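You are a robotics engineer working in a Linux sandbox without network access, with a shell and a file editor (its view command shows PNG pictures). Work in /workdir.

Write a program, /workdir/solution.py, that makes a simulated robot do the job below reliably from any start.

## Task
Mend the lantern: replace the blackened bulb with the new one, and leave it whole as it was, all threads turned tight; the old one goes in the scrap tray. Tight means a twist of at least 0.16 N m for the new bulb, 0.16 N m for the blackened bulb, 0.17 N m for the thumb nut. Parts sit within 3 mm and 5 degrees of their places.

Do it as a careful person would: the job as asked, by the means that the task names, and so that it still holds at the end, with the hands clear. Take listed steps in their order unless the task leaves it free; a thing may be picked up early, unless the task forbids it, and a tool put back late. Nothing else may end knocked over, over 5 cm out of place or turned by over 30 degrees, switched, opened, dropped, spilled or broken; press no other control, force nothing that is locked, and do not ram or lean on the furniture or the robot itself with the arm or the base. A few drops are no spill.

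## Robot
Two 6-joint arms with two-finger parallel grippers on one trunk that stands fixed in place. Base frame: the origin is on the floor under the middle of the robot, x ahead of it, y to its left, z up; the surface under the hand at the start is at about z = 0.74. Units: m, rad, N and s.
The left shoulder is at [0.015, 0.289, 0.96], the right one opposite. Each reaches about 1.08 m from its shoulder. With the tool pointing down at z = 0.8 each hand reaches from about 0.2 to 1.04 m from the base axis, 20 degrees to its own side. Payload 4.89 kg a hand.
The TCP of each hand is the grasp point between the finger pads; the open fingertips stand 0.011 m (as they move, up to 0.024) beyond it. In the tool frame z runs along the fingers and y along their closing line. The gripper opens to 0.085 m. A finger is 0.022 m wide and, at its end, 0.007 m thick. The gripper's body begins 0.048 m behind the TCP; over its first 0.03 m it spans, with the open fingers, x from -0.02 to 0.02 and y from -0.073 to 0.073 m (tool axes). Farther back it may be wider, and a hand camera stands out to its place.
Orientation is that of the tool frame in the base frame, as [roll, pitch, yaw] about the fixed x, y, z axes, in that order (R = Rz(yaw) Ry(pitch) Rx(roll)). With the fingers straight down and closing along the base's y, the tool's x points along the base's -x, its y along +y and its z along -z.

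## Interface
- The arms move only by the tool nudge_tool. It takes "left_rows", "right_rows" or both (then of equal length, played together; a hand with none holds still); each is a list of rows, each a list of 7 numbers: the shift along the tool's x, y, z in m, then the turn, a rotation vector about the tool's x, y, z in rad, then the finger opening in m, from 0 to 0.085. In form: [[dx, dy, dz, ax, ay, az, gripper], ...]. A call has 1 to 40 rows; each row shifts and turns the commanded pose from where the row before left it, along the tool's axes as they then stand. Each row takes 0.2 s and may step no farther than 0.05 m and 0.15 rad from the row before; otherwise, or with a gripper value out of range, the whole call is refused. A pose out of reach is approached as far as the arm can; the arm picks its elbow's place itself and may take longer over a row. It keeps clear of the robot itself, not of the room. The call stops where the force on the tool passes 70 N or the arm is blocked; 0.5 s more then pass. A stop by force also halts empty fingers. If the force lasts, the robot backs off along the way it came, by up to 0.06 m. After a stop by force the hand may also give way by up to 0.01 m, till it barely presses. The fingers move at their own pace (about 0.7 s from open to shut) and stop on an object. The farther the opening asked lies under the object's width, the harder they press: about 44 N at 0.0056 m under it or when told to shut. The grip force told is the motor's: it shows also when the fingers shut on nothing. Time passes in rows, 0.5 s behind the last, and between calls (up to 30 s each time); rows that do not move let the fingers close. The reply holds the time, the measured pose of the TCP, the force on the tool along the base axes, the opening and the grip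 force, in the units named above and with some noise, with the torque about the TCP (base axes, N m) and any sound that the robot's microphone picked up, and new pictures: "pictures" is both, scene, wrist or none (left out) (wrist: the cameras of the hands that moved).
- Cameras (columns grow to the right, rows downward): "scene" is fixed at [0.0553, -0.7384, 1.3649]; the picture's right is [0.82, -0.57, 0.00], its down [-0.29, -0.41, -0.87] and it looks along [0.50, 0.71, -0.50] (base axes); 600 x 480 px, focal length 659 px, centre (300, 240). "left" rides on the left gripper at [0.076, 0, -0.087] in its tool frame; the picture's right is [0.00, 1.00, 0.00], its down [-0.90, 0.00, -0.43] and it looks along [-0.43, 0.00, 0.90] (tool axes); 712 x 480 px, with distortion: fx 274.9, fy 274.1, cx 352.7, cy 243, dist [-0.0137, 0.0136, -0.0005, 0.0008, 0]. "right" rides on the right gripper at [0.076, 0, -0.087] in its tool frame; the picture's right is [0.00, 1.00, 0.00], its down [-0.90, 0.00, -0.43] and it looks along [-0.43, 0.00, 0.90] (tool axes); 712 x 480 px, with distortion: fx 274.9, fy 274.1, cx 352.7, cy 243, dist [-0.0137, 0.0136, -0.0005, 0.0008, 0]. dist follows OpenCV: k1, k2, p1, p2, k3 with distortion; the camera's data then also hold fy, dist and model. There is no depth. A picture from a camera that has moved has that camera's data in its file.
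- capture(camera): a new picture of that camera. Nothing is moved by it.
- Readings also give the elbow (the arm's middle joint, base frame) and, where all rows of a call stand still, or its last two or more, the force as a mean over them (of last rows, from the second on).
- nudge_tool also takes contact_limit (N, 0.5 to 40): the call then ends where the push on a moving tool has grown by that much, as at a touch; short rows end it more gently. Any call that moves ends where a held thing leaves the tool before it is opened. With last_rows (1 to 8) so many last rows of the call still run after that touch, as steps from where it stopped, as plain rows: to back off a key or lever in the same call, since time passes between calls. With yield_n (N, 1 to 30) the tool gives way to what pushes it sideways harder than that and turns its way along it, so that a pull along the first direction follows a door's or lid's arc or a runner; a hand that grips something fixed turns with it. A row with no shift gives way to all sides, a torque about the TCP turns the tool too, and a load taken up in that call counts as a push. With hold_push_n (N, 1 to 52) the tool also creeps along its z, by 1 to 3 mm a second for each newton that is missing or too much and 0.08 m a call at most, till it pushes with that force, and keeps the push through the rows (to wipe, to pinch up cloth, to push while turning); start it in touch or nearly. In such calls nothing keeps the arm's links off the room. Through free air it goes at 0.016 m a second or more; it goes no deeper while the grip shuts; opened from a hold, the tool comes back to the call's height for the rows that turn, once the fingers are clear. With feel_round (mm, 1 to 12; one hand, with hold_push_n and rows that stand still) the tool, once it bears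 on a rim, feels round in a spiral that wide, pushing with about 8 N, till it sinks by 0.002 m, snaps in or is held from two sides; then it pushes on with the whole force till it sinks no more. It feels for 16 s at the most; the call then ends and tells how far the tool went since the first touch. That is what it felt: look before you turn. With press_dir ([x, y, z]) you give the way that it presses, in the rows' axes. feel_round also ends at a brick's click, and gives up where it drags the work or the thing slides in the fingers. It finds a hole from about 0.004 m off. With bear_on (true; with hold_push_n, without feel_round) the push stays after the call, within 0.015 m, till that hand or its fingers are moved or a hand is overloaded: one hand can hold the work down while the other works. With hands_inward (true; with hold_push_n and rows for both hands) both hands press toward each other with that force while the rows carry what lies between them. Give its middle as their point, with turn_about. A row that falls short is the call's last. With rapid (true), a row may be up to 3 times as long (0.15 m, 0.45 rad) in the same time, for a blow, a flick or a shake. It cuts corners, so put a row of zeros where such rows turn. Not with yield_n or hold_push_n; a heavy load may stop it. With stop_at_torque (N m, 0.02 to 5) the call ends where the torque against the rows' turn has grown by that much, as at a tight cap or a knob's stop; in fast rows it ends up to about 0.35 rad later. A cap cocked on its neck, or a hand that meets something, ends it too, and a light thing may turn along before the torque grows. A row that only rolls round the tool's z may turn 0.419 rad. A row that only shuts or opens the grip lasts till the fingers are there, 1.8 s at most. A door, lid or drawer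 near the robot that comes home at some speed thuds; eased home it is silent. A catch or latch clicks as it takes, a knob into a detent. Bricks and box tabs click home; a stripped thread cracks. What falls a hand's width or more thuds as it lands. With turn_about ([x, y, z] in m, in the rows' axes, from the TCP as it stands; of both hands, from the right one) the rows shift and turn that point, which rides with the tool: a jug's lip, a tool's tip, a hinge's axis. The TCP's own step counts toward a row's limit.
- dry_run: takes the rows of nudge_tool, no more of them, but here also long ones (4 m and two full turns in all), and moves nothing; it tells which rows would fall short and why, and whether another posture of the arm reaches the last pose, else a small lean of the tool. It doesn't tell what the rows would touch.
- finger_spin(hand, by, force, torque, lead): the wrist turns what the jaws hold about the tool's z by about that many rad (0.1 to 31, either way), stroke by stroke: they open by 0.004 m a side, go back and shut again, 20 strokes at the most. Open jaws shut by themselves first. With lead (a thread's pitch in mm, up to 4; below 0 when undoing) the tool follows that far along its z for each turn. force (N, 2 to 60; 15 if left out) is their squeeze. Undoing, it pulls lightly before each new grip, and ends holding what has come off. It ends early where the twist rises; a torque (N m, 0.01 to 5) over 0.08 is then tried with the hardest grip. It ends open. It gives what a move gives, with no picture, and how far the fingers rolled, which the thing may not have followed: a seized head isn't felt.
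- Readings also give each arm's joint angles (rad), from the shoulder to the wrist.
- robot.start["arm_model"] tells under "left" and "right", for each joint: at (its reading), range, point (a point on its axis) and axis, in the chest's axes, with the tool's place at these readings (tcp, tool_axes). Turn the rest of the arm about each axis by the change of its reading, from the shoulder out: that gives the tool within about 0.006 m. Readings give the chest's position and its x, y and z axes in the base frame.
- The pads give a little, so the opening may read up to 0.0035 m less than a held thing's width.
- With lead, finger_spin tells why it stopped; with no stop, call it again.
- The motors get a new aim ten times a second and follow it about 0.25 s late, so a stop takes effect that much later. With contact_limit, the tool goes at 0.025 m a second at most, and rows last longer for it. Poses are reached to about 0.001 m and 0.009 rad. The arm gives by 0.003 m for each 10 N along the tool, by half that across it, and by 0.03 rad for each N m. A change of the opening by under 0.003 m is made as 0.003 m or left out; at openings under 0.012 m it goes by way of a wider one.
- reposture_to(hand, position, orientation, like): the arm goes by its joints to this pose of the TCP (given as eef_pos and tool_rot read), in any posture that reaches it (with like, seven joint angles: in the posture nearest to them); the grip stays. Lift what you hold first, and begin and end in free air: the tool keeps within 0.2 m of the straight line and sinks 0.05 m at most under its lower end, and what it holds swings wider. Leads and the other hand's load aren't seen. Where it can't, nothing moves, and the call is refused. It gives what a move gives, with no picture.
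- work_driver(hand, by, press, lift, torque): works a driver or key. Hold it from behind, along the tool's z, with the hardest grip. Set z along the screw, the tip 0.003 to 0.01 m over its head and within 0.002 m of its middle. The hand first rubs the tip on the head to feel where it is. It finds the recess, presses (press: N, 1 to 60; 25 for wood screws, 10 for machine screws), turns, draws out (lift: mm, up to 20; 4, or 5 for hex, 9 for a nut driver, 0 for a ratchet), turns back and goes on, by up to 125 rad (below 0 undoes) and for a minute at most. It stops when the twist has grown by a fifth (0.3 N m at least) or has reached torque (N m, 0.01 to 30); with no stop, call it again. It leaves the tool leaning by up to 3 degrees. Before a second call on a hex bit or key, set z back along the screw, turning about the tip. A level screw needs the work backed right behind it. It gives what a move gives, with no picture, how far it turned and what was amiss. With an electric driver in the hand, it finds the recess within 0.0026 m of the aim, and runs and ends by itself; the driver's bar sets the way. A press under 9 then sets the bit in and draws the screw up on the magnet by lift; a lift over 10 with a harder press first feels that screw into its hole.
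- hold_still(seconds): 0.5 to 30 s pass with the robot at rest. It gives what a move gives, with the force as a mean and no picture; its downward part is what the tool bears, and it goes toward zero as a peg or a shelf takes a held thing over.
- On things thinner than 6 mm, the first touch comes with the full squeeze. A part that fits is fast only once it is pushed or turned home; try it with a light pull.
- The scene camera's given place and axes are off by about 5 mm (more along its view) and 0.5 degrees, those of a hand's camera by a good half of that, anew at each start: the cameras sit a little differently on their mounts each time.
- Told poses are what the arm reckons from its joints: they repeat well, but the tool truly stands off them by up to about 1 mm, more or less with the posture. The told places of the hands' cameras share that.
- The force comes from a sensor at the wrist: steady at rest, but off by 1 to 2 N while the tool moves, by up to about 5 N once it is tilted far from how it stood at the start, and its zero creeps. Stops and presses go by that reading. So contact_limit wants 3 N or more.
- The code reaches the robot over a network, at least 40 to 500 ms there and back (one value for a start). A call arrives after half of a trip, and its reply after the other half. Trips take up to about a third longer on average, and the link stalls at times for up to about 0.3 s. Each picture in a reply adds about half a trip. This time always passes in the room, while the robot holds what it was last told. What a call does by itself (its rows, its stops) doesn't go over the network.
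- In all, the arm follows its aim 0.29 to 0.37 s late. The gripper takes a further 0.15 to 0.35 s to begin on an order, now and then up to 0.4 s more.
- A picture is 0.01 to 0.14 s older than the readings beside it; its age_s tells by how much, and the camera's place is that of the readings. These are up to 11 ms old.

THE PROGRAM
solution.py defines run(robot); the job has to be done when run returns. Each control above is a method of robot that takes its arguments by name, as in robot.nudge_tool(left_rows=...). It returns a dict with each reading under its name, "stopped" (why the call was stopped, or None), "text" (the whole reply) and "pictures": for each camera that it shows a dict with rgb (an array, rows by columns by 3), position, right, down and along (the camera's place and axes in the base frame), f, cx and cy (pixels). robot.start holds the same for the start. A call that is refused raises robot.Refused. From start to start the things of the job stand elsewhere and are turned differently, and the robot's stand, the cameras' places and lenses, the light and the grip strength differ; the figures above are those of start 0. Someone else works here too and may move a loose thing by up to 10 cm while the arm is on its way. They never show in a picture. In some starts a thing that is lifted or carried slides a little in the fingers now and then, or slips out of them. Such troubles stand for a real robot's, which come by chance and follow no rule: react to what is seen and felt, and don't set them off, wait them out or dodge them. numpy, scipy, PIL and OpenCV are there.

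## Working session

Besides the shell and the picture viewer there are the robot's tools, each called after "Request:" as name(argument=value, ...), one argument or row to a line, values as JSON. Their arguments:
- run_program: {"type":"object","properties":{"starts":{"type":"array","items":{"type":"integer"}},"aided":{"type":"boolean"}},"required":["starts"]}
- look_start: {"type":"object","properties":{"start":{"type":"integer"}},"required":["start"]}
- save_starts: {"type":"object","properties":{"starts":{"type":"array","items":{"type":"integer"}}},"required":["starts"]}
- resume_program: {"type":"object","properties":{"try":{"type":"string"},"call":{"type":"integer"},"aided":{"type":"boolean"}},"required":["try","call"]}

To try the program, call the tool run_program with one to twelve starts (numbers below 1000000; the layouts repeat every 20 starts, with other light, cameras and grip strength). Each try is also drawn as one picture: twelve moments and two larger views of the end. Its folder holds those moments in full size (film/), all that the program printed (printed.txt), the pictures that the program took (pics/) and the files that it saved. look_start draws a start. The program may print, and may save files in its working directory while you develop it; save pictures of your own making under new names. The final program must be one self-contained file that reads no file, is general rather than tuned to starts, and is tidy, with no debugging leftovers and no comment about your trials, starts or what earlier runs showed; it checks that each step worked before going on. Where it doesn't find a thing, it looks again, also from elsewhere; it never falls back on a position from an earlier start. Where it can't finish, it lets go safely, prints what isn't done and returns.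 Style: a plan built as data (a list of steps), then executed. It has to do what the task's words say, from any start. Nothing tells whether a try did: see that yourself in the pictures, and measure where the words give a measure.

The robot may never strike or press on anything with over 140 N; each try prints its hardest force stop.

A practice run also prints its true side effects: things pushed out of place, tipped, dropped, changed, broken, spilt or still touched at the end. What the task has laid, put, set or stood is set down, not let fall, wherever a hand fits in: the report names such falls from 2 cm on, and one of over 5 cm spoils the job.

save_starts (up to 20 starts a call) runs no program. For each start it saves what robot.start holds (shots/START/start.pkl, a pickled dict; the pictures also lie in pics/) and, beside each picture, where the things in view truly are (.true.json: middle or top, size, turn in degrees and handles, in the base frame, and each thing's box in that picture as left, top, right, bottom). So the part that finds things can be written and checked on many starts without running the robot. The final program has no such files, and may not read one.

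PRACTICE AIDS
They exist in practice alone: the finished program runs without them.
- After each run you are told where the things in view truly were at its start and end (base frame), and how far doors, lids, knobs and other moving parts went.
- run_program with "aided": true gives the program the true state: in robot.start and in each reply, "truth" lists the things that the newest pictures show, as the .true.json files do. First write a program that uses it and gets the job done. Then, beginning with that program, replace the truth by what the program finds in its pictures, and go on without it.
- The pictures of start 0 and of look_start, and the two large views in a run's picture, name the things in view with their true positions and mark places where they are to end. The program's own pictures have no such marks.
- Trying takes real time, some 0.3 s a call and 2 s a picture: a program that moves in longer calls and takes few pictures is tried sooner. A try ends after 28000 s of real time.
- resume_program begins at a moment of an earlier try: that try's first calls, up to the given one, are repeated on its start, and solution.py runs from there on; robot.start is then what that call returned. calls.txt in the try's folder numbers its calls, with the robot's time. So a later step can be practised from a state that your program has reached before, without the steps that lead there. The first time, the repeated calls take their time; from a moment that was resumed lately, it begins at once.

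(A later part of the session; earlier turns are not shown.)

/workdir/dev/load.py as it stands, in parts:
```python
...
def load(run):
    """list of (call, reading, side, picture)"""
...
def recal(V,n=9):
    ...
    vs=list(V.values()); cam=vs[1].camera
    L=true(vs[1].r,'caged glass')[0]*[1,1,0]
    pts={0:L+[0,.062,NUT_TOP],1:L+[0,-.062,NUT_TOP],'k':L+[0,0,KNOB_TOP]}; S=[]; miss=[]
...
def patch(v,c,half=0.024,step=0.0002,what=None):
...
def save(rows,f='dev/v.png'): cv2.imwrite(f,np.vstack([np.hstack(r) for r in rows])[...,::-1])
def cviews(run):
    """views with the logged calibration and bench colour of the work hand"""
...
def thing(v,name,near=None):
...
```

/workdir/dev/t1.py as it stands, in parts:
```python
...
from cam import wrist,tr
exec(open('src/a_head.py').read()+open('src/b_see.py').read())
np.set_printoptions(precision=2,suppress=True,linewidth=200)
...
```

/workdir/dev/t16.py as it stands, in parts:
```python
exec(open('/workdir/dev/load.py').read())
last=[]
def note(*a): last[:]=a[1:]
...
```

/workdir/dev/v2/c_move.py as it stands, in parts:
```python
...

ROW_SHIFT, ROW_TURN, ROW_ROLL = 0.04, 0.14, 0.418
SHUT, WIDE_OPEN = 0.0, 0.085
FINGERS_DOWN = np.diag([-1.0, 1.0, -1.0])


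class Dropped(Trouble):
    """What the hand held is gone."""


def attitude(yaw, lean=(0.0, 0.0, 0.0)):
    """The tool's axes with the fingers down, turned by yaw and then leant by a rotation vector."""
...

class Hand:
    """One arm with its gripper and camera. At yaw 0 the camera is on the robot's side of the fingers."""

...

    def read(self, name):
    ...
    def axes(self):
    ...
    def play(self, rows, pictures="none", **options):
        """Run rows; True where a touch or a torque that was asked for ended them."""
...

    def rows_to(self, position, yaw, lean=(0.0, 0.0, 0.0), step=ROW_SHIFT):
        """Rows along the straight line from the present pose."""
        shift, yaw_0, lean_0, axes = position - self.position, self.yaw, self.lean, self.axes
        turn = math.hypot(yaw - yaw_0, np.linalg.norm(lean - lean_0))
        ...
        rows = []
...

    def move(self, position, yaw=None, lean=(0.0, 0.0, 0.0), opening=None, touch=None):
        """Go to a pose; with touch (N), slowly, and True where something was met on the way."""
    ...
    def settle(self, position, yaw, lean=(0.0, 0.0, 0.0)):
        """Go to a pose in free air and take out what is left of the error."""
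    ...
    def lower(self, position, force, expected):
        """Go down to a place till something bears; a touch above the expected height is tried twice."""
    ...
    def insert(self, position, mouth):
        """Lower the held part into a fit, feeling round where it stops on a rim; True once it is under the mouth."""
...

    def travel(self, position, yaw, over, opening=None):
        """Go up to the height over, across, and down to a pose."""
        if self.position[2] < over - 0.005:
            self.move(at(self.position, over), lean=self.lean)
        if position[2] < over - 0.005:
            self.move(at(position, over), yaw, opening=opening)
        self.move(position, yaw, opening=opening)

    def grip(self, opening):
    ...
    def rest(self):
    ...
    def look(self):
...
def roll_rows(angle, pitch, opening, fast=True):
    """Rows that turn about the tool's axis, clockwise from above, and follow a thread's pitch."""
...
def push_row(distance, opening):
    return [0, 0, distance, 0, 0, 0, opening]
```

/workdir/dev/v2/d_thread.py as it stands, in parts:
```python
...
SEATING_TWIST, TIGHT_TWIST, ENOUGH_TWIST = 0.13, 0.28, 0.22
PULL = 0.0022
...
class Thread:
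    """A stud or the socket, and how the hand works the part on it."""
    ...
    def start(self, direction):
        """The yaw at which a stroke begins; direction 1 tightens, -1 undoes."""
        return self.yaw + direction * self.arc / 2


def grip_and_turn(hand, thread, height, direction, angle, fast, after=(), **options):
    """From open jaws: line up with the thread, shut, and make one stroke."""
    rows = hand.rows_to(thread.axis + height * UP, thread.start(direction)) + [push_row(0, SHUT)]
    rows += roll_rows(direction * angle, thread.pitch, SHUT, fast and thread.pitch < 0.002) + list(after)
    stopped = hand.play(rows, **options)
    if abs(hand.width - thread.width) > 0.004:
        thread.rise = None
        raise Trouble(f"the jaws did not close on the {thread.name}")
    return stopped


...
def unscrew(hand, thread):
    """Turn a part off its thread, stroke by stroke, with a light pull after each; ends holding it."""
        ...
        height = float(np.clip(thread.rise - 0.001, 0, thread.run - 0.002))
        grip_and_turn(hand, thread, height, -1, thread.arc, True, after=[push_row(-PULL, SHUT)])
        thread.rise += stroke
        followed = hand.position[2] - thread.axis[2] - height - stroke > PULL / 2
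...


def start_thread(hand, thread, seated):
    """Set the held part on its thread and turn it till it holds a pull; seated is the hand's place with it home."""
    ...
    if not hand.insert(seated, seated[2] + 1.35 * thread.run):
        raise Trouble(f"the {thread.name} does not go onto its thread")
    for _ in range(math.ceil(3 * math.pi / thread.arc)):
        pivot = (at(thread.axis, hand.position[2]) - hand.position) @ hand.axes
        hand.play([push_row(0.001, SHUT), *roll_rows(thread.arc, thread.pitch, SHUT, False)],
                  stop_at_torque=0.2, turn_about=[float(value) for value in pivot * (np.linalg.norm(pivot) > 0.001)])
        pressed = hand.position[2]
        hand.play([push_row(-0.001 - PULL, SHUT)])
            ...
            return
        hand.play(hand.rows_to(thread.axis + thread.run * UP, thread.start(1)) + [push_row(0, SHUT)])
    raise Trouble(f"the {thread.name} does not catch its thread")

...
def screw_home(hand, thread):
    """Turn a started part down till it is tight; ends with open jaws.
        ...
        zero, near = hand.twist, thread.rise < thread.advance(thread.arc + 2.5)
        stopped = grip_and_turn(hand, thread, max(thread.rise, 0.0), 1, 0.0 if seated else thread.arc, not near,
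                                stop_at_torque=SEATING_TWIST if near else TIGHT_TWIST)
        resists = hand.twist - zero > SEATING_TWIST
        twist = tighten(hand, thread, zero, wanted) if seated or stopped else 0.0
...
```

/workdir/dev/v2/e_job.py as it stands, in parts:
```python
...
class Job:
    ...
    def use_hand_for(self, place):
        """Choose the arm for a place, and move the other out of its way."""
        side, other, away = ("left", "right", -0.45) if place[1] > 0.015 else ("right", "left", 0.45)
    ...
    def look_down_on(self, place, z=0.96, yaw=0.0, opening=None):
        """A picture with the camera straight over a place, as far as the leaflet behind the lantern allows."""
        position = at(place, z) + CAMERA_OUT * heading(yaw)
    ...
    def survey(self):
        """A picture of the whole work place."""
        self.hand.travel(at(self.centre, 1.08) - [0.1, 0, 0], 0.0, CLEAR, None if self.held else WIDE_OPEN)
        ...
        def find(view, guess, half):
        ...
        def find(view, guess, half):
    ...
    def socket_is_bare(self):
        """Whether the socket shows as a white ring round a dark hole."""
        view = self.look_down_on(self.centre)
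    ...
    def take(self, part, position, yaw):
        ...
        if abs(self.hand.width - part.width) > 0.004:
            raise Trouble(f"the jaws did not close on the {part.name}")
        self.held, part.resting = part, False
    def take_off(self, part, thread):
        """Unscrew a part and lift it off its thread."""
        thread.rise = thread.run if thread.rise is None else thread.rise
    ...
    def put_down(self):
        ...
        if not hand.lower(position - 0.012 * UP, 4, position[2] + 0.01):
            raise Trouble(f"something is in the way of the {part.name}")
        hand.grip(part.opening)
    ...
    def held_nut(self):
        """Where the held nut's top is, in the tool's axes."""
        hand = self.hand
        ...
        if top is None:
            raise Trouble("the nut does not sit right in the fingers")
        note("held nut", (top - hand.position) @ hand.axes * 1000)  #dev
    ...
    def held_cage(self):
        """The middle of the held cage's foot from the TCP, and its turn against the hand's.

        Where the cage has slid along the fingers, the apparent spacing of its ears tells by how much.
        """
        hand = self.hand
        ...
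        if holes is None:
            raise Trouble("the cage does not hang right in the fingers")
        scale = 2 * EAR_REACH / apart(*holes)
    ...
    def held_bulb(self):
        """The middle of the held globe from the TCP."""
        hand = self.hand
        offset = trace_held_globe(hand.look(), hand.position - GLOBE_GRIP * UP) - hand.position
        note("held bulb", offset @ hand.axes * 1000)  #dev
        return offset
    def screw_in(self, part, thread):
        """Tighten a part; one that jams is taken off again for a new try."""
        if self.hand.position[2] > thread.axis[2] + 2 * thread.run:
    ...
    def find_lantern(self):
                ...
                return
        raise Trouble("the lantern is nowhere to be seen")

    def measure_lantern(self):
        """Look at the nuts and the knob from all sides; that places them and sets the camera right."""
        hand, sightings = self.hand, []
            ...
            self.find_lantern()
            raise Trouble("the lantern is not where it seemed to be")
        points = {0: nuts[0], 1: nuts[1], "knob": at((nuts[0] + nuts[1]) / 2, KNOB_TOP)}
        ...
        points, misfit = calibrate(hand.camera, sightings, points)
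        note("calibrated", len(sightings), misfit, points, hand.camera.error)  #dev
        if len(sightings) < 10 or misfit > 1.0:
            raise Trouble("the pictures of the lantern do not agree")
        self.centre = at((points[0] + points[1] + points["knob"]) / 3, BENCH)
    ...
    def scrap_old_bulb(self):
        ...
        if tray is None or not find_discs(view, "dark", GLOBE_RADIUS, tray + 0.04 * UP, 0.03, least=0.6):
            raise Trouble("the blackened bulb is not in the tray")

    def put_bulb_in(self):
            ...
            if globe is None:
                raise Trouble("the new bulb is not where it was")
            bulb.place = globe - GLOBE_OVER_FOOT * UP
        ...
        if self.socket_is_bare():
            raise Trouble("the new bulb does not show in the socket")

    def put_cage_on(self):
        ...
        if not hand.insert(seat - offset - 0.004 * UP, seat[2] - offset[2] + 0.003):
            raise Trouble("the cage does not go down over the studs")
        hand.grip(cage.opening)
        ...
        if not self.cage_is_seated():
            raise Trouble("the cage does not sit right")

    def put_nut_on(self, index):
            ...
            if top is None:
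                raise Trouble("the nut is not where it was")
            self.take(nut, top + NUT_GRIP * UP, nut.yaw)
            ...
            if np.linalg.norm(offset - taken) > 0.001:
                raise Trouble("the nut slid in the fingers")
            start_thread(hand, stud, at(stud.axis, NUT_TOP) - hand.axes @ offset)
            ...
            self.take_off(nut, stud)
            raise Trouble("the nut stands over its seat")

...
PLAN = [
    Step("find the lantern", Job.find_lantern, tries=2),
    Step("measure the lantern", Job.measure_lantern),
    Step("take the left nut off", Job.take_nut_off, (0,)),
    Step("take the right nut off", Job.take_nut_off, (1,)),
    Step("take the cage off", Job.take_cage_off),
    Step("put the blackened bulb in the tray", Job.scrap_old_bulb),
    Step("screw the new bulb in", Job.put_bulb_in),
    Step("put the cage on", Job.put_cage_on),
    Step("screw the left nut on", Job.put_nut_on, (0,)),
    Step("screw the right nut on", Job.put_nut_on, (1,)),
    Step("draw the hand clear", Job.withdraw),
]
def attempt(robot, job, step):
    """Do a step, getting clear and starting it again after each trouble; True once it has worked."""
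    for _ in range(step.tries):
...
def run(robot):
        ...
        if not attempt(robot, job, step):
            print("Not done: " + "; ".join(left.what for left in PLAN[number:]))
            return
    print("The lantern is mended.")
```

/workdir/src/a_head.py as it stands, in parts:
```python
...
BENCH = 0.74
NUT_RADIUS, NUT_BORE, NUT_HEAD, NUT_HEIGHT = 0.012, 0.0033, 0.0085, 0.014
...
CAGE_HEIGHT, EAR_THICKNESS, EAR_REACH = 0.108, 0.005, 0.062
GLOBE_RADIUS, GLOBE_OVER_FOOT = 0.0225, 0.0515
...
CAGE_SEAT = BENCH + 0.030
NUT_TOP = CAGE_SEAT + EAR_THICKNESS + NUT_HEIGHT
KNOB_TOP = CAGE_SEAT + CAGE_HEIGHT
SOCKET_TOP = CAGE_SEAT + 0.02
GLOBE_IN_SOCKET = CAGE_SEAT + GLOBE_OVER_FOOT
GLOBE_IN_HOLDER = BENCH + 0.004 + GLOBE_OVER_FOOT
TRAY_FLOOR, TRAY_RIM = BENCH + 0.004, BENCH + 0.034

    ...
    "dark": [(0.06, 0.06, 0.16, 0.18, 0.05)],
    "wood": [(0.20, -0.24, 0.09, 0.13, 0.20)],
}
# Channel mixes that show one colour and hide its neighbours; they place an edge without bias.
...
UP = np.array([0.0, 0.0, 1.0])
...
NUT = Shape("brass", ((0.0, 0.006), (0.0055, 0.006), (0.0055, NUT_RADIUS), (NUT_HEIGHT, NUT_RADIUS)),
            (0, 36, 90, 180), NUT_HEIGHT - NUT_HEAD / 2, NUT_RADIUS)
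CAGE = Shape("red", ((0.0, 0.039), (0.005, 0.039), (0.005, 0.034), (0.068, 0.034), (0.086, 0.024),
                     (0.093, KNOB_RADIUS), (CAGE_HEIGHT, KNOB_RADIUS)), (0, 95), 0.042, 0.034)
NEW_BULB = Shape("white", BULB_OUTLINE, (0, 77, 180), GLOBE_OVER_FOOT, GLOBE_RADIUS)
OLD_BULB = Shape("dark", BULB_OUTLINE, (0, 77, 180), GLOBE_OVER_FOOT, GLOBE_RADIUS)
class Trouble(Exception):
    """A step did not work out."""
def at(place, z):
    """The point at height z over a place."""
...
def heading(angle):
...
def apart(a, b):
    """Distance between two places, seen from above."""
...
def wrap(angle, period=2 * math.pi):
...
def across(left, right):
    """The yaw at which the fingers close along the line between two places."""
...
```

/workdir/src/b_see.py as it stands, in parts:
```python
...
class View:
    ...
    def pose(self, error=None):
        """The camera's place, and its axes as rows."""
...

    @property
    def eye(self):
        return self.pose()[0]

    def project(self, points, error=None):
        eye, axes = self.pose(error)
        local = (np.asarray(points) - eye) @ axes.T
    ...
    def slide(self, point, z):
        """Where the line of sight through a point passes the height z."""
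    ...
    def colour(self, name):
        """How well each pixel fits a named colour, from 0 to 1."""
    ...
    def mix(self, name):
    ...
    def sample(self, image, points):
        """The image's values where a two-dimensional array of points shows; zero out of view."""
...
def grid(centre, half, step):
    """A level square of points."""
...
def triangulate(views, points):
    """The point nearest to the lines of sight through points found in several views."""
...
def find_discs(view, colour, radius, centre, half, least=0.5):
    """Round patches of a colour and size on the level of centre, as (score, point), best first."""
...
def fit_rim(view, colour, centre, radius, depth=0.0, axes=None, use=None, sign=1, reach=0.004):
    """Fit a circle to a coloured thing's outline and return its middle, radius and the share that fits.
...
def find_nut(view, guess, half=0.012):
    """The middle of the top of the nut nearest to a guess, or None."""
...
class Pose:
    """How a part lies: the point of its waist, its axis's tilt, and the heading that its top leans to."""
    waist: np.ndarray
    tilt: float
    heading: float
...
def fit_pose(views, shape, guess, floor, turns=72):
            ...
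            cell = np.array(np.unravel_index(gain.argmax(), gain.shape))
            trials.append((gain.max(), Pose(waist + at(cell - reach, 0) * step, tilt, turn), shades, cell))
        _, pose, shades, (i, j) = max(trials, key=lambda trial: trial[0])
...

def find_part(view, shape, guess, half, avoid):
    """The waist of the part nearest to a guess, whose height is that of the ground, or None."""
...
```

```bash
cd /workdir; cat > dev/t17.py <<'E'
exec(open('/workdir/dev/load.py').read())
V=cviews('015_start63'); ks=list(V)
L=np.array(thing(V[ks[2]],'caged glass')['centre'])
print(L, [(k,V[k].tool_position.round(2).tolist()) for k in ks[:40]])
sv=[k for k in ks if V[k].tool_position[2]>1.05]
a=V[sv[1]].picture['rgb']; b=V[sv[-2]].picture['rgb']
c=[k for k in ks if 230<k<262 and apart(V[k].eye,L)<0.02]
print(c)
p=patch(V[c[0]],at(L,CAGE_SEAT),0.12,0.0005)[:480,:480] if c else np.zeros((480,480,3),np.uint8)
save([[b,p]])
for t in V[sv[1]].r['truth']: print(t)
E
python dev/t17.py | cut -c1-400; grep -h 'contact=4' runs/015_start6[03]/log.txt | cut -c1-130 | head -12; grep -h '^# inserted' runs/015_start*/log.txt | awk '{gsub(/[\[\]]/," "); printf "%.1f ", $5}'
```

```text
[ 0.61 -0.06  0.82] [(3, [0.5, -0.05, 1.08]), (5, [0.51, -0.06, 1.08]), (7, [0.69, -0.06, 0.96]), (9, [0.62, -0.06, 0.93]), (11, [0.62, -0.11, 0.95]), (14, [0.62, 0.0, 0.85]), (16, [0.62, 0.0, 0.82]), (19, [0.62, -0.0, 0.95]), (22, [0.62, -0.12, 0.85]), (24, [0.62, -0.12, 0.82]), (27, [0.51, -0.06, 1.08]), (102, [0.52, -0.11, 0.98]), (104, [0.51, -0.06, 1.08]), (179, [0.51, -0.17, 0.98]), (181, [0
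[238]
{'name': 'caged glass', 'centre': [0.613, -0.06, 0.824], 'size': [0.144, 0.078, 0.108], 'yaw': -90.0, 'tilt': 0, 'foot_top_z': [0.77, 0.878]}
{'name': 'new bulb', 'centre': [0.479, 0.028, 0.781], 'size': [0.045, 0.045, 0.074], 'yaw': -80.0, 'tilt': 0, 'foot_top_z': [0.744, 0.818]}
{'name': 'thumb nut', 'centre': [0.613, 0.002, 0.782], 'size': [0.025, 0.024, 0.014], 'yaw': -90.0, 'tilt': 0, 'foot_top_z': [0.775, 0.789]}
{'name': 'thumb nut', 'centre': [0.613, -0.122, 0.782], 'size': [0.025, 0.024, 0.014], 'yaw': -90.0, 'tilt': 0, 'foot_top_z': [0.775, 0.789]}
{'name': 'blackened bulb', 'centre': [0.613, -0.06, 0.807], 'size': [0.045, 0.045, 0.074], 'yaw': -90.0, 'tilt': 0, 'foot_top_z': [0.77, 0.844]}
{'name': 'scrap tray', 'top': [0.578, -0.23, 0.744], 'size': [0.09, 0.12], 'yaw': 90.0}
{'name': 'bulb holder', 'centre': [0.484, -0.002, 0.75], 'size': [0.11, 0.048, 0.02], 'yaw': -80.0, 'tilt': 0, 'foot_top_z': [0.74, 0.76]}
{'name': 'scrap tray', 'centre': [0.578, -0.23, 0.757], 'size': [0.1, 0.13, 0.035], 'yaw': -90.0, 'tilt': 0, 'foot_top_z': [0.74, 0.775]}
{'name': 'brown mailer right outer wall', 'centre': [0.543, 0.342, 0.741], 'moves': 'turns', 'axis': [-1.0, 0.0, 0.0], 'pivot': [0.543, 0.377, 0.741], 'now': -0.0, 'shut_open': [90.0, 0.0]}
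{'name': 'brown mailer', 'centre': [0.543, 0.47, 0.741], 'size': [0.186, 0.108, 0.003], 'yaw': -90.0, 'tilt': 0, 'foot_top_z': [0.74, 0.743]}
{'name': 'brown mailer right back ear', 'centre': [0.63, 0.356, 0.741], 'handles': [[0.626, 0.338, 0.741]], 'moves': 'turns', 'axis': [-1.0, 0.0, 0.0], 'pivot': [0.632, 0.38, 0.741], 'now': 0.0, 'shut_open': [90.0, 0.0]}
{'name': 'brown mailer right wall top', 'centre': [0.543, 0.304, 0.741], 'moves': 'turns', 'axis': [-1.0, 0.0, 0.0], 'pivot': [0.543, 0.308, 0.741], 'now': 0.0, 'shut_open': [90.0, 0.0]}
{'name': 'brown mailer right front ear', 'centre': [0.456, 0.356, 0.741], 'handles': [[0.46, 0.338, 0.741]], 'moves': 'turns', 'axis': [-1.0, 0.0, 0.0], 'pivot': [0.454, 0.38, 0.741], 'now': -0.0, 'shut_open': [90.0, 0.0]}
{'name': 'brown mailer back wall', 'centre': [0.631, 0.47, 0.741], 'moves': 'turns', 'axis': [0.0, -1.0, 0.0], 'pivot': [0.597, 0.47, 0.741], 'now': -0.0, 'shut_open': [90.0, 0.0]}
{'name': 'brown mailer front wall', 'centre': [0.455, 0.47, 0.741], 'moves': 'turns', 'axis': [0.0, 1.0, 0.0], 'pivot': [0.489, 0.47, 0.741], 'now': 0.0, 'shut_open': [90.0, 0.0]}
{'name': 'socket lid', 'centre': [0.722, 0.245, 0.794], 'handles': [[0.698, 0.245, 0.794]], 'moves': 'turns', 'axis': [0.0, 1.0, 0.0], 'pivot': [0.746, 0.245, 0.793], 'now': -0.0, 'shut_open': [0.0, 115.0]}
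97 t202 nud contact=4 563.4,128.3,764.7 y0.00 F0.0,0.2,1.6 M-0.02,0.0,0.03 w0.0242 g40.1 STOP the force on the tool changed by as 
174 t369 nud contact=4 452.4,-136.4,764.6 y-0.00 F0.1,0.1,0.6 M0.04,-0.04,0.01 w0.0242 g39.9 STOP the force on the tool changed by
197 t401 nud contact=4 491.6,48.5,862.0 y0.01 F-0.1,0.7,-1.9 M-0.01,-0.03,0.0 w0.0218 g39.7 STOP the force on the tool changed by 
231 t484 nud contact=4 523.5,-230.5,802.0 y0.01 F0.3,0.8,1.4 M-0.04,-0.04,0.03 w0.0445 g39.8 STOP the force on the tool changed by
97 t202 nud contact=4 484.7,-107.6,764.5 y-0.00 F-0.9,-0.5,1.7 M0.06,-0.04,0.02 w0.0239 g34.1 STOP the force on the tool changed b
174 t368 nud contact=4 477.3,-166.5,764.1 y0.00 F-0.4,-0.6,1.2 M0.11,-0.06,0.01 w0.0244 g33.6 STOP the force on the tool changed b
197 t398 nud contact=4 568.7,76.4,861.2 y0.00 F0.5,-0.7,-1.4 M0.15,0.03,0.01 w0.0221 g33.8 STOP the force on the tool changed by a
231 t483 nud contact=4 573.2,-230.4,801.5 y0.00 F-0.2,-0.9,1.3 M0.11,-0.04,0.01 w0.0444 g33.7 STOP the force on the tool changed b
10.5 5.8 5.5 6.1 8.8 10.3 6.0 6.0 6.2 10.0 4.5 4.8 6.9 9.2 3.6 5.6 5.5 9.2 4.1 6.0 5.6 10.2 3.7 6.0 5.4 8.9 3.5 7.1 5.6 9.5 3.8 5.8 5.3 10.4 5.1 5.8 6.5 10.8 3.9 5.4 6.1 9.4 4.7 5.7 5.9 9.6 3.4 6.2 0.8 
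```

View /workdir/dev/v.png

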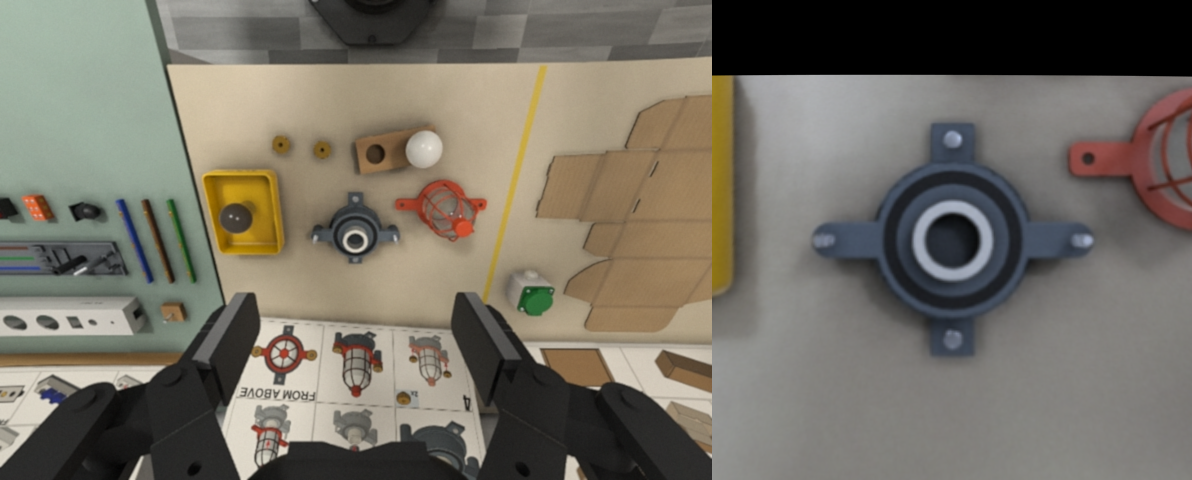

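```bash
cd /workdir; cat > dev/t18.py <<'E'
exec(open('/workdir/dev/load.py').read())
for run in ('015_start63','015_start60','015_start72','015_start77','015_start66','013_start50'):
    V=cviews(run); ks=list(V)
    L=np.array(thing(V[ks[2]],'caged glass')['centre'])
    a=[V[k] for k in ks[1:] if V[k].tool_position[2]>1.05][0]; b=V[[k for k in ks if abs(V[k].tool_position[2]-0.96)<0.005][0]]
    o=cv2.SIFT_create(); g=lambda v:cv2.resize(cv2.cvtColor(v.picture['rgb'],cv2.COLOR_RGB2GRAY),None,fx=2,fy=2)
    ka,da=o.detectAndCompute(g(a),None); kb,db=o.detectAndCompute(g(b),None)
    P=[]
    def ray(v,p):
        p=np.array(p)/2-0.25; K=np.array([[v.picture['f'],0,v.picture['cx']],[0,v.picture['fy'],v.picture['cy']],[0,0,1]])
        u=cv2.undistortPoints(p.reshape(1,1,2),K,np.array(v.picture['dist']))[0,0]; e,ax=v.pose(); return e+np.array([*u,1])@ax*0.3
    for m,n in cv2.BFMatcher().knnMatch(da,db,k=2):
        if m.distance<0.75*n.distance:
            pa,pb=ray(a,ka[m.queryIdx].pt),ray(b,kb[m.trainIdx].pt); q=triangulate([a,b],[pa,pb])
            if np.linalg.norm(a.project(q)-a.project(pa))<1 and q[0]>L[0]+0.09 and abs(q[1]-L[1])<0.25 and 0.73<q[2]<1.2 and q[0]<1.2: P.append(q-[L[0],L[1],BENCH])
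    P=np.array(P); P=P[P[:,2].argsort()]; print(run,L,len(P)); print((P[::max(1,len(P)//9)][:,[0,2]]*1000).round().astype(int).tolist())
E
python dev/t18.py; python - <<'E'
from PIL import Image
import glob
fs=[sorted(glob.glob(f'/workdir/runs/015_start{s}/pics/000_scene.png'))[0] for s in (63,72)]
im=Image.new('RGB',(1200,480))
for i,f in enumerate(fs): im.paste(Image.open(f),(600*i,0))
im.save('/workdir/dev/v.png')
E
```

```text
015_start63 [ 0.61 -0.06  0.82] 50
[[210, 9], [216, 21], [244, 42], [240, 54], [242, 67], [249, 76], [278, 82], [248, 94], [243, 112], [260, 120]]
015_start60 [ 0.56 -0.06  0.82] 68
[[240, -4], [241, 36], [254, 49], [262, 58], [248, 72], [262, 92], [293, 100], [284, 107], [283, 118], [285, 134]]
015_start72 [ 0.66 -0.01  0.82] 116
[[190, 9], [226, 39], [228, 52], [229, 65], [238, 70], [287, 81], [246, 103], [258, 119], [269, 125], [270, 128]]
015_start77 [0.61 0.09 0.82] 71
[[155, -1], [103, 47], [109, 53], [111, 58], [98, 65], [117, 70], [112, 81], [114, 93], [128, 114], [144, 132], [185, 187]]
015_start66 [0.61 0.04 0.82] 82
[[223, 1], [198, 25], [237, 53], [233, 64], [258, 82], [261, 97], [263, 105], [247, 114], [239, 120], [251, 135]]
013_start50 [0.61 0.04 0.82] 101
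[[200, 10], [202, 34], [244, 50], [254, 65], [245, 76], [237, 88], [275, 113], [279, 117], [284, 121], [288, 142]]
```

View /workdir/dev/v.png

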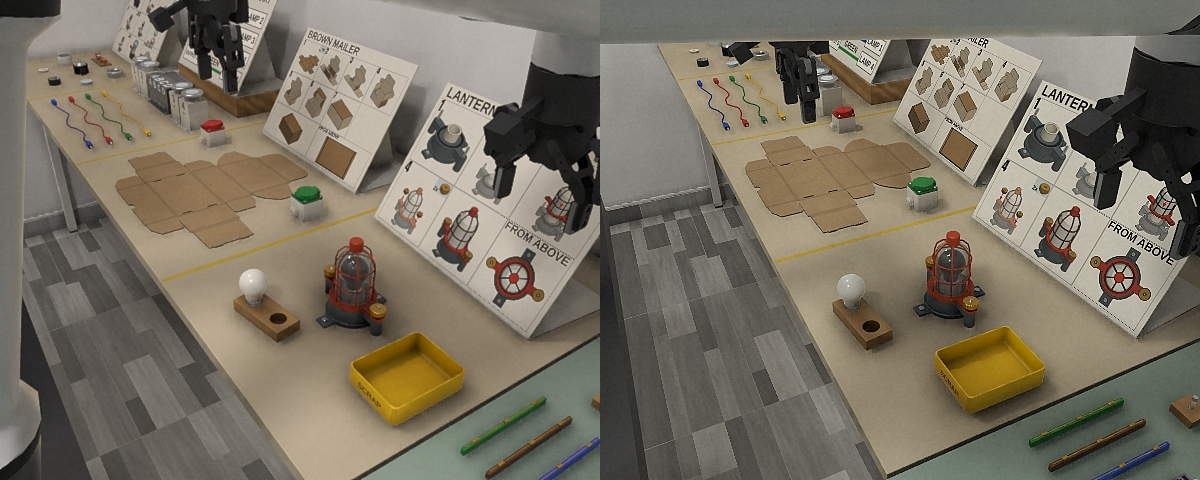

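```bash
cd /workdir; python - <<'E'
def edit(p, pairs):
    s=open(p).read()
    for a,b in pairs:
        assert s.count(a)==1,(p,a,s.count(a))
        s=s.replace(a,b)
    open(p,'w').write(s)

edit('src/a_head.py',[
('TRAY_FLOOR, TRAY_RIM = BENCH + 0.004, BENCH + 0.034','TRAY_FLOOR, TRAY_RIM, HOLDER_TOP = BENCH + 0.004, BENCH + 0.034, BENCH + 0.02'),
('GLOBE_IN_HOLDER = BENCH + 0.004 + GLOBE_OVER_FOOT\n',''),
('    "wood": [(0.20, -0.24, 0.09, 0.13, 0.20)],\n',''),
('(0, 95), 0.042, 0.034)','(0, 25, 95), 0.042, 0.034)'),
])

s=open('src/b_see.py').read()
i=s.index('def find_part(')
s=s[:i]+'''def find_part(view, shape, guess, half, avoid=()):
    """The waist of the part nearest to a guess, leaving aside what hides the points to avoid, or None."""
    middle = at(guess, BENCH + shape.radius)
    discs = find_discs(view, shape.colour, shape.radius * 1.1, middle, half, least=0.2)[:12]
    for _, point in sorted(discs, key=lambda item: apart(item[1], guess)):
        pose, fits = fit_pose([view], shape, point, BENCH, turns=12)
        if fits[0] > 0.65 and all(apart(pose.waist, view.slide(other, pose.waist[2])) > 0.02 for other in avoid):
            return pose.waist
    return None


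def read_pose(views, shape, guess):
    """How a part lies, from views all round it, the first from straight above; None where they disagree."""
    around = views[0].sample(views[0].colour("yellow"), grid(at(guess, TRAY_FLOOR), 2 * shape.radius, 0.002))
    floors = (TRAY_FLOOR,) if around.mean() > 0.4 else (BENCH, HOLDER_TOP) if shape is NUT else (BENCH,)
    pose, fits = max((fit_pose(views, shape, guess, floor) for floor in floors), key=lambda fit: fit[1].sum())
    clear = [view for view, fit in zip(views, fits) if fit > 0.85 * np.median(fits)]
    if len(clear) < 3:
        return None
    pose, fits = fit_pose(clear, shape, pose.waist, pose.floor)
    note("pose", pose.waist * 1000, pose.floor, round(math.degrees(pose.tilt)), round(math.degrees(pose.heading)), fits)  #dev
    if fits.min() < 0.6:
        return None
    return read_lean(views[0], pose.waist, pose.floor) if shape is NUT and pose.tilt < 1 else pose


def read_lean(view, guess, floor):
    """The pose of a nut that looks upright from above: where it leans on its rim, its bore is off the middle."""
    top = fit_rim(view, "brass", at(guess, floor + NUT_HEIGHT), NUT_RADIUS, depth=NUT_HEAD)[0]
    off = darkest_mouth(view, top, 0.0048)[0] - top
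    note("bore off", off * 1000)  #dev
    tilt = math.radians(NUT.rests[1]) if np.linalg.norm(off) > 0.0016 else 0.0
    return Pose(at(top, floor + NUT.waist), floor, tilt, math.atan2(off[1], off[0]))


class BenchMap:
    """How far each place of the bench is from anything that is not bare bench."""
    STEP, HALF = 0.004, 0.32

    def __init__(self, view, centre):
        self.points = grid(at(centre, BENCH), self.HALF, self.STEP)
        bare = view.sample(np.maximum(view.colour("bench"), view.colour("tape")), self.points) > 0.3
        taken = ndimage.binary_opening(~bare, np.ones((2, 2)))
        self.room = ndimage.distance_transform_edt(np.pad(~taken, 1))[1:-1, 1:-1] * self.STEP

    def distance(self, place):
        return np.linalg.norm(self.points[..., :2] - np.asarray(place)[:2], axis=-1)

    def reserve(self, place, radius):
        self.room = np.minimum(self.room, self.distance(place) - radius)

    def room_at(self, places):
        cells = np.moveaxis(np.atleast_2d(places) - self.points[0, 0], -1, 0)[:2] / self.STEP
        return ndimage.map_coordinates(self.room, cells, order=1)
'''
open('src/b_see.py','w').write(s)
edit('src/b_see.py',[
('''    """How a part lies: the point of its waist, its axis's tilt, and the heading that its top leans to."""
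    waist: np.ndarray
''','''    """How a part lies: its waist, the height that it rests on, its tilt, and the heading that its top leans to."""
    waist: np.ndarray
    floor: float
'''),
('Pose(waist + at(cell - reach, 0) * step, tilt, turn), shades, cell))','Pose(waist + at(cell - reach, 0) * step, floor, tilt, turn), shades, cell))'),
])

edit('src/c_move.py',[
('ROW_SHIFT, ROW_TURN, ROW_ROLL = 0.04, 0.14, 0.418','ROW_SHIFT, ROW_CARRY, ROW_TURN, ROW_ROLL = 0.04, 0.02, 0.14, 0.418'),
('''FINGERS_DOWN = np.diag([-1.0, 1.0, -1.0])
''','''FINGERS_DOWN = np.diag([-1.0, 1.0, -1.0])
FINGER_WIDTH = 0.022
# Balls that cover the gripper's body, its camera and the wrist: x, y, z in the tool's axes, and the radius.
BODY_BALLS = [(0, -0.05, -0.07, 0.025), (0, 0, -0.07, 0.025), (0, 0.05, -0.07, 0.025), (0.04, 0, -0.09, 0.025),
              (0.076, 0, -0.09, 0.028), (0, 0, -0.14, 0.05), (0, 0, -0.21, 0.06), (0, 0, -0.28, 0.06),
              (0, 0, -0.35, 0.06)]
'''),
('''class Hand:
''','''def pitched(yaw, angle):
    """The lean about the fingers' closing line; above zero it raises the camera's side."""
    return angle * np.cross(UP, heading(yaw))


def finger_length(opening):
    """How far the fingertips stand beyond the TCP."""
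    return 0.024 - 1.8 * opening ** 2


def hand_balls(axes, opening):
    """The middles, from the TCP, and the radii of balls that cover the hand."""
    fingers = [(x, side * (opening / 2 + out), z, radius) for side in (-1, 1) for x, out, z, radius in
               ((-0.006, 0.003, 0.014, 0.005), (0.006, 0.003, 0.014, 0.005), (0, 0.006, -0.008, 0.011),
                (0, 0.016, -0.034, 0.015))]
    balls = np.array(BODY_BALLS + fingers)
    return balls[:, :3] @ axes.T, balls[:, 3]


class Hand:
'''),
('''    @property
    def twist(self):''','''    @property
    def holds(self):
        return self.opening == SHUT and self.width > 0.004

    @property
    def twist(self):'''),
('''    def rows_to(self, position, yaw, lean=(0.0, 0.0, 0.0), step=ROW_SHIFT):
        """Rows along the straight line from the present pose."""
''','''    def rows_to(self, position, yaw, lean=(0.0, 0.0, 0.0)):
        """Rows along the straight line from the present pose, gentler ones with a thing in the hand."""
        step = ROW_CARRY if self.opening == SHUT else ROW_SHIFT
'''),
('''    def travel(self, position, yaw, over, opening=None):
        """Go up to the height over, across, and down to a pose."""
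        if self.position[2] < over - 0.005:
            self.move(at(self.position, over), lean=self.lean)
        if position[2] < over - 0.005:
            self.move(at(position, over), yaw, opening=opening)
        self.move(position, yaw, opening=opening)
''','''    def travel(self, position, yaw, over, opening=None, lean=(0.0, 0.0, 0.0)):
        """Go up to the height over, across, and down to a pose."""
        if self.position[2] < over - 0.005:
            self.move(at(self.position, over), lean=self.lean)
        if position[2] < over - 0.005:
            self.move(at(position, over), yaw, opening=opening)
        self.move(position, yaw, lean, opening)
'''),
('''    return [0, 0, distance, 0, 0, 0, opening]

''','''    return [0, 0, distance, 0, 0, 0, opening]
'''),
])

edit('src/d_thread.py',[
('''def grip_and_turn(hand, thread, height, direction, angle, fast, after=(), **options):
    """From open jaws: line up with the thread, shut, and make one stroke."""
    rows = hand.rows_to(thread.axis + height * UP, thread.start(direction)) + [push_row(0, SHUT)]
    rows += roll_rows(direction * angle, thread.pitch, SHUT, fast and thread.pitch < 0.002) + list(after)
    stopped = hand.play(rows, **options)
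    if abs(hand.width - thread.width) > 0.004:
        thread.rise = None
        raise Trouble(f"the jaws did not close on the {thread.name}")
    return stopped
''','''def grip_on(hand, thread, height, direction, then=()):
    """From open jaws: line up with the thread at the start of the arc, shut, and go on with some rows."""
    hand.play([*hand.rows_to(thread.axis + height * UP, thread.start(direction)), push_row(0, SHUT), *then])
    if abs(hand.width - thread.width) > 0.004:
        thread.rise = None
        raise Trouble(f"the jaws did not close on the {thread.name}")
'''),
('''        return self.yaw + direction * self.arc / 2
''','''        return self.yaw + direction * self.arc / 2

    def stroke(self, direction, fast):
        """The rows of one stroke; a coarse thread is always turned slowly."""
        return roll_rows(direction * self.arc, self.pitch, SHUT, fast and self.pitch < 0.002)
'''),
('''        grip_and_turn(hand, thread, height, -1, thread.arc, True, after=[push_row(-PULL, SHUT)])
''','''        grip_on(hand, thread, height, -1, then=[*thread.stroke(-1, fast=True), push_row(-PULL, SHUT)])
'''),
('''        raise Trouble(f"the {thread.name} does not go onto its thread")
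''','''        raise Trouble(f"the {thread.name} does not go onto its thread")
    if hand.position[2] < seated[2] + 0.35 * thread.run:
        raise Trouble(f"the {thread.name} slides past its thread")
'''),
('''        hand.play([push_row(0.001, SHUT), *roll_rows(thread.arc, thread.pitch, SHUT, False)],
                  stop_at_torque=0.2, turn_about=[float(value) for value in pivot * (np.linalg.norm(pivot) > 0.001)])
''','''        hand.play([push_row(0.001, SHUT), *thread.stroke(1, fast=False)], stop_at_torque=0.2,
                  turn_about=[float(value) for value in pivot * (np.linalg.norm(pivot) > 0.001)])
'''),
('''        hand.play(hand.rows_to(thread.axis + thread.run * UP, thread.start(1)) + [push_row(0, SHUT)])
''','''        grip_on(hand, thread, thread.run, 1)
'''),
('''        stopped = grip_and_turn(hand, thread, max(thread.rise, 0.0), 1, 0.0 if seated else thread.arc, not near,
                                stop_at_torque=SEATING_TWIST if near else TIGHT_TWIST)
''','''        grip_on(hand, thread, max(thread.rise, 0.0), 1)
        stopped = not seated and hand.play(thread.stroke(1, fast=not near),
                                           stop_at_torque=SEATING_TWIST if near else TIGHT_TWIST)
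'''),
])
E
cat > src/e_layout.py <<'E'


# ---------------------------------------------------------------- the work place

NUT_GRIP = 0.0125    # of the TCP over a nut's top
KNOB_GRIP = 0.013    # over the knob's top
GLOBE_GRIP = 0.0075  # over the middle of a globe
CLEAR = KNOB_TOP + 0.05
MOST_YAW = math.radians(121)
YAWS = np.radians(np.arange(-120, 121, 15))
BACK_LEAN, MOST_TURN = math.radians(20), math.radians(80)


@dataclass
class Part:
    """A loose part: how the hand holds it, and where it is."""
    name: str
    shape: Shape
    width: float
    opening: float
    reach: float              # from the TCP down to its foot
    over: float = CLEAR       # the TCP's height for carrying it
    place: np.ndarray = None  # of its foot, as far as that is known
    stands: bool = False      # whether it was left standing there, off the lantern
    spot: np.ndarray = None   # where it is to be set down
    yaw: float = 0.0          # of the hand at that spot
    blocked: tuple = ()       # yaws at which the fingers met something beside it


@dataclass
class Grip:
    """A way to take a part by its waist; turn is how far the hand can then raise the part's top."""
    position: np.ndarray
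    yaw: float
    pitch: float
    turn: float
    opening: float


class Layout:
    """What is known about the things on the bench, and the room that they leave."""

    def __init__(self, centre):
        self.centre, self.turn = centre, 0.0
        self.studs, self.socket, self.bench = [], None, None
        self.nuts = [Part("thumb nut", NUT, 0.024, 0.04, NUT_GRIP + NUT_HEIGHT, BENCH + 0.12) for _ in range(2)]
        self.cage = Part("cage", CAGE, 0.021, 0.045, KNOB_GRIP + CAGE_HEIGHT, KNOB_TOP + KNOB_GRIP + 0.09)
        self.old_bulb = Part("blackened bulb", OLD_BULB, 0.044, 0.062, GLOBE_GRIP + GLOBE_OVER_FOOT)
        self.new_bulb = Part("new bulb", NEW_BULB, 0.044, 0.062, GLOBE_GRIP + GLOBE_OVER_FOOT)
        self.parts = [self.cage, *self.nuts, self.old_bulb, self.new_bulb]

    def place_lantern(self, left, right, knob):
        """Place the threads and the fitted parts from the tops of the two nuts and the knob."""
        self.centre, self.turn = at((left + right + knob) / 3, BENCH), across(left, right)
        ear = EAR_REACH * heading(self.turn + math.pi / 2)
        self.studs = [Thread("thumb nut", at(self.centre + side * ear, NUT_TOP + NUT_GRIP),
                             self.turn - side * math.pi / 2, arc=1.25, pitch=0.001, run=0.006, width=0.024,
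                             opening=0.033) for side in (1, -1)]
        self.socket = Thread("bulb", at(self.centre, GLOBE_IN_SOCKET + GLOBE_GRIP), self.turn,
                             arc=2.4, pitch=0.0036, run=0.009, width=0.044, opening=0.058)
        self.cage.place = self.old_bulb.place = at(self.centre, CAGE_SEAT)
        for nut, stud in zip(self.nuts, self.studs):
            nut.place = stud.axis - nut.reach * UP

    def others(self, part):
        return [other for other in self.parts if other is not part and other.place is not None]

    def crowding(self, part, position, yaw, opening, pitch=0.0):
        """By how much the hand, at work on a part, comes too near to other things; position may be many."""
        posts = [(*self.centre[:2], 0.04, SOCKET_TOP)] + [(*stud.axis[:2], NUT_RADIUS, NUT_TOP) for stud in self.studs]
        posts = np.array(posts + [(*other.place[:2], radius, other.place[2] + height)
                                  for other in self.others(part) for height, radius in other.shape.outline])
        balls, radii = hand_balls(attitude(yaw, pitched(yaw, pitch)), opening)
        balls = position[..., None, :] + balls
        aside = np.linalg.norm(balls[..., None, :2] - posts[:, :2], axis=-1) - posts[:, 2]
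        to_posts = np.maximum(aside, balls[..., 2:] - posts[:, 3]).min(-1)
        to_clutter = np.maximum(self.bench.room_at(balls), balls[..., 2] - TRAY_RIM)
        to_leaflet = (balls - self.centre - [0.07, 0, 0]) @ [-0.86, 0, 0.51]
        return sum(weight * np.maximum(radii + 0.012 - gap, 0).sum(-1)
                   for weight, gap in ((1.0, to_posts), (0.5, to_clutter), (0.1, to_leaflet)))

    def free_yaw(self, part, place):
        """The yaw near zero at which the hand has room to hold a part upright at a place."""
        position = place + part.reach * UP
        return min(YAWS, key=lambda yaw: self.crowding(part, position, yaw, part.opening) + 0.004 * abs(yaw))

    def choose_spots(self):
        """Find bare bench for each part that has no spot, for the cage first."""
        bench, cage = self.bench, self.cage
        spots, away = bench.points.reshape(-1, 3), bench.distance(self.centre)
        behind = np.maximum(bench.points[..., 0] - self.centre[0], 0)
        if cage.spot is None:
            choices = []
            for yaw in np.radians([0, 30, -30, 60, -60, 90]):
                ear = EAR_REACH * heading(self.turn + yaw + math.pi / 2)
                at_ears = np.minimum(bench.room_at(bench.points + ear), bench.room_at(bench.points - ear))
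                room = np.minimum(bench.room - 0.042, at_ears - 0.014)
                score = np.minimum(room, 0.025) - 0.1 * away - 0.3 * behind - 0.004 * abs(yaw) - (room < 0.008)
                choices.append((score.max(), spots[score.argmax()], self.turn + yaw, ear))
            _, cage.spot, cage.yaw, ear = max(choices, key=lambda choice: choice[0])
            for offset, radius in ((0, 0.055), (ear, 0.015), (-ear, 0.015)):
                bench.reserve(cage.spot + offset, radius)
        for part, thread in zip([*self.nuts, self.new_bulb], [*self.studs, self.socket]):
            if part.spot is None:
                score = np.minimum(bench.room, 0.045) - 0.08 * bench.distance(thread.axis) - 0.3 * behind
                part.spot = spots[(score - (bench.room < 0.028) - (away < 0.135)).argmax()]
                part.yaw = self.free_yaw(part, part.spot)
                bench.reserve(part.spot, part.shape.radius * (part is not self.new_bulb))
        note("spots", *[(part.spot[:2], round(part.yaw, 2)) for part in (cage, *self.nuts, self.new_bulb)])  #dev

    def choose_open_spot(self, part, pitch, opening):
        """Choose a spot with room for a fallen part and for the hand, which leans sideways there."""
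        spots = self.bench.points[::3, ::3].reshape(-1, 3)
        room = self.bench.room_at(spots) - (EAR_REACH + 0.01 if part is self.cage else part.shape.radius)
        for other in self.others(part):
            room = np.minimum(room, np.linalg.norm((spots - other.place)[:, :2], axis=1) - 0.08)
        cost = 0.05 * np.linalg.norm((spots - part.place)[:, :2], axis=1) - np.minimum(room, 0.035) + (room < 0.01)
        position = spots + (part.shape.waist + 0.008) * UP
        costs = {yaw: cost + self.crowding(part, position, yaw, opening, pitch) for yaw in (math.pi / 2, -math.pi / 2)}
        part.yaw = min(costs, key=lambda yaw: costs[yaw].min())
        part.spot = spots[costs[part.yaw].argmin()]
        note("open spot", part.spot, part.yaw, costs[part.yaw].min())  #dev

    def choose_grip(self, part, pose, to_turn):
        """The best way to take a part as it lies.

        The fingers had best close square to its axis. To raise its top, the camera has to be on that side.
        """
        radius = part.shape.radius
        opening, length = min(WIDE_OPEN, 2 * radius + 0.018), finger_length(2 * radius)
        choices = []
        for yaw in [*YAWS, wrap(pose.heading), wrap(pose.heading + math.pi)]:
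            off = 0.0 if pose.tilt in (0, math.pi) else wrap(yaw + math.pi - pose.heading)
            for turn in {0.0, min(pose.tilt, MOST_TURN) * (to_turn and abs(off) < 0.01)}:
                pitch = -BACK_LEAN * turn / MOST_TURN
                along = attitude(yaw, pitched(yaw, pitch))[:, 2]
                tips = pose.waist + 0.35 * radius * along
                tips[2] = max(tips[2], pose.floor + 0.0012 + FINGER_WIDTH / 2 * abs(math.sin(pitch)))
                grip = Grip(tips - length * along, yaw, pitch, turn, opening)
                cost = (self.crowding(part, grip.position, yaw, opening, pitch) + 0.002 * abs(yaw)
                        + 0.012 * (abs(math.sin(off)) > 0.01) + 0.015 * (turn == 0) + (abs(yaw) > MOST_YAW)
                        + sum(0.05 * math.cos(yaw - tried) ** 8 for tried in part.blocked))
                choices.append((cost, grip))
        cost, grip = min(choices, key=lambda choice: choice[0])
        note("grip", cost, grip)  #dev
        return grip
E
git mv 2>/dev/null; mv src/e_job.py dev/v2_e_job.py; cat > src/f_job.py <<'E'


# ---------------------------------------------------------------- the job

CAMERA_OUT = 0.076
LOOKOUTS = [(-0.12, 0.0), (-0.05, 0.16), (-0.05, -0.16), (-0.2, 0.16), (-0.2, -0.16), (0.06, 0.08), (0.06, -0.08),
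            (-0.05, 0.32), (-0.05, -0.32)]
ALL_ROUND = [(0.0, 0.0, 0.0), (0.0, 0.15, 0.0), (-0.15, 0.0, 0.0), (0.0, -0.15, 0.0)]


class Job(Layout):
    """The robot at work: its looking, its handling, and the steps of the plan."""

    def __init__(self, robot):
        self.hands = {side: Hand(robot, side) for side in ("left", "right")}
        super().__init__(sum(hand.position for hand in self.hands.values()) / 2)
        self.hand, self.held = None, None

    # Looking.

    def use_hand_for(self, place):
        """Choose the arm for a place, and move the other out of its way."""
        side, other, away = ("left", "right", -0.55) if place[1] > 0.015 else ("right", "left", 0.55)
        if self.hand is not self.hands[side]:
            self.hands[other].move(np.array([0.5, place[1] + away, 1.12]), 0.0)
            self.hand = self.hands[side]

    def look_down_on(self, place, z=0.96, yaw=0.0):
        """A picture with the camera straight over a place, as far as the leaflet behind the lantern allows."""
        position = at(place, z) + CAMERA_OUT * heading(yaw)
        position[0] = min(position[0], self.centre[0] + 0.11)
        self.hand.travel(position, yaw, min(z, CLEAR), None if self.held else WIDE_OPEN)
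        return self.hand.look()

    def survey(self):
        """A picture of the whole work place."""
        self.hand.travel(at(self.centre, 1.08) - [0.1, 0, 0], 0.0, CLEAR, WIDE_OPEN)
        return self.hand.look()

    def map_bench(self):
        """Survey the bench afresh, and choose new spots for the parts that do not stand on it."""
        view = self.survey()
        self.bench = BenchMap(view, self.centre)
        if self.new_bulb.place is None:
            globe = find_part(view, NEW_BULB, self.centre, 0.3, [at(self.centre, SOCKET_TOP)])
            self.new_bulb.place = None if globe is None else at(globe, BENCH)
        for part in (self.cage, *self.nuts, self.new_bulb):
            part.spot = part.spot if part.stands else None
        self.choose_spots()

    def search(self, find, guess):
        """Yield the places where find(view, guess) sees a thing from above: near a guess, then all round."""
        z, short = CLEAR if self.held else 0.98, [0.035, 0, 0]
        for spot in [guess] + [self.centre + [*offset, 0] for offset in LOOKOUTS]:
            found = find(self.look_down_on(spot - short, z), spot)
            if found is not None and apart(found, spot) > 0.02:
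                found = find(self.look_down_on(found - short, z), found)
            if found is not None:
                yield found

    def find_tray(self):
        guess = self.centre + [0, -0.17, 0] if self.old_bulb.spot is None else self.old_bulb.spot
        for tray in self.search(lambda view, near: find_tray(view, near, 0.13), guess):
            return tray
        raise Trouble("the tray is nowhere to be seen")

    def find_pose(self, part):
        """Search for a part, and see from all sides how it lies."""
        avoid = [other.place + other.shape.waist * UP for other in self.others(part) if other.shape is part.shape]
        guess = self.centre if part.place is None else part.place
        for waist in self.search(lambda view, near: find_part(view, part.shape, near, 0.13, avoid), guess):
            pose = read_pose([self.look_down_on(waist + offset) for offset in ALL_ROUND], part.shape, waist)
            if pose is not None:
                part.place = at(pose.waist, pose.floor)
                return pose
            avoid.append(waist)
        raise Trouble(f"the {part.name} is nowhere to be seen")

    def still_stands(self, part):
        """Whether a part stands upright where it was left; its place is set right by the look."""
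        view, found = self.look_down_on(part.place), None
        if part is self.cage:
            holes = find_ear_holes(view, part.place, BENCH + EAR_THICKNESS / 2, 0.02)
            if holes is not None:
                found, part.yaw = sum(holes) / 2, part.yaw + wrap(across(*holes) - part.yaw, math.pi)
                part.yaw = part.yaw if abs(part.yaw) < MOST_YAW else wrap(part.yaw, math.pi)
        elif part is self.new_bulb:
            found = fit_globe(view, "white", part.place + GLOBE_OVER_FOOT * UP)
        else:
            top = find_nut(view, part.place + NUT_HEIGHT * UP)
            found = None if top is None or read_lean(view, top, BENCH).tilt else top
        note("stands", part.name, None if found is None else (found - part.place) * 1000)  #dev
        if found is None or apart(found, part.place) > 0.005:
            return False
        part.place = at(found, BENCH)
        return True

    def nut_is_on(self, stud):
        view = self.look_down_on(stud.axis)
        return bool(find_discs(view, "brass", NUT_RADIUS, at(stud.axis, NUT_TOP + stud.run), 0.003, least=0.3))

    def socket_is_bare(self):
        """Whether the socket shows as a white ring round a dark hole."""
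        view = self.look_down_on(self.centre)
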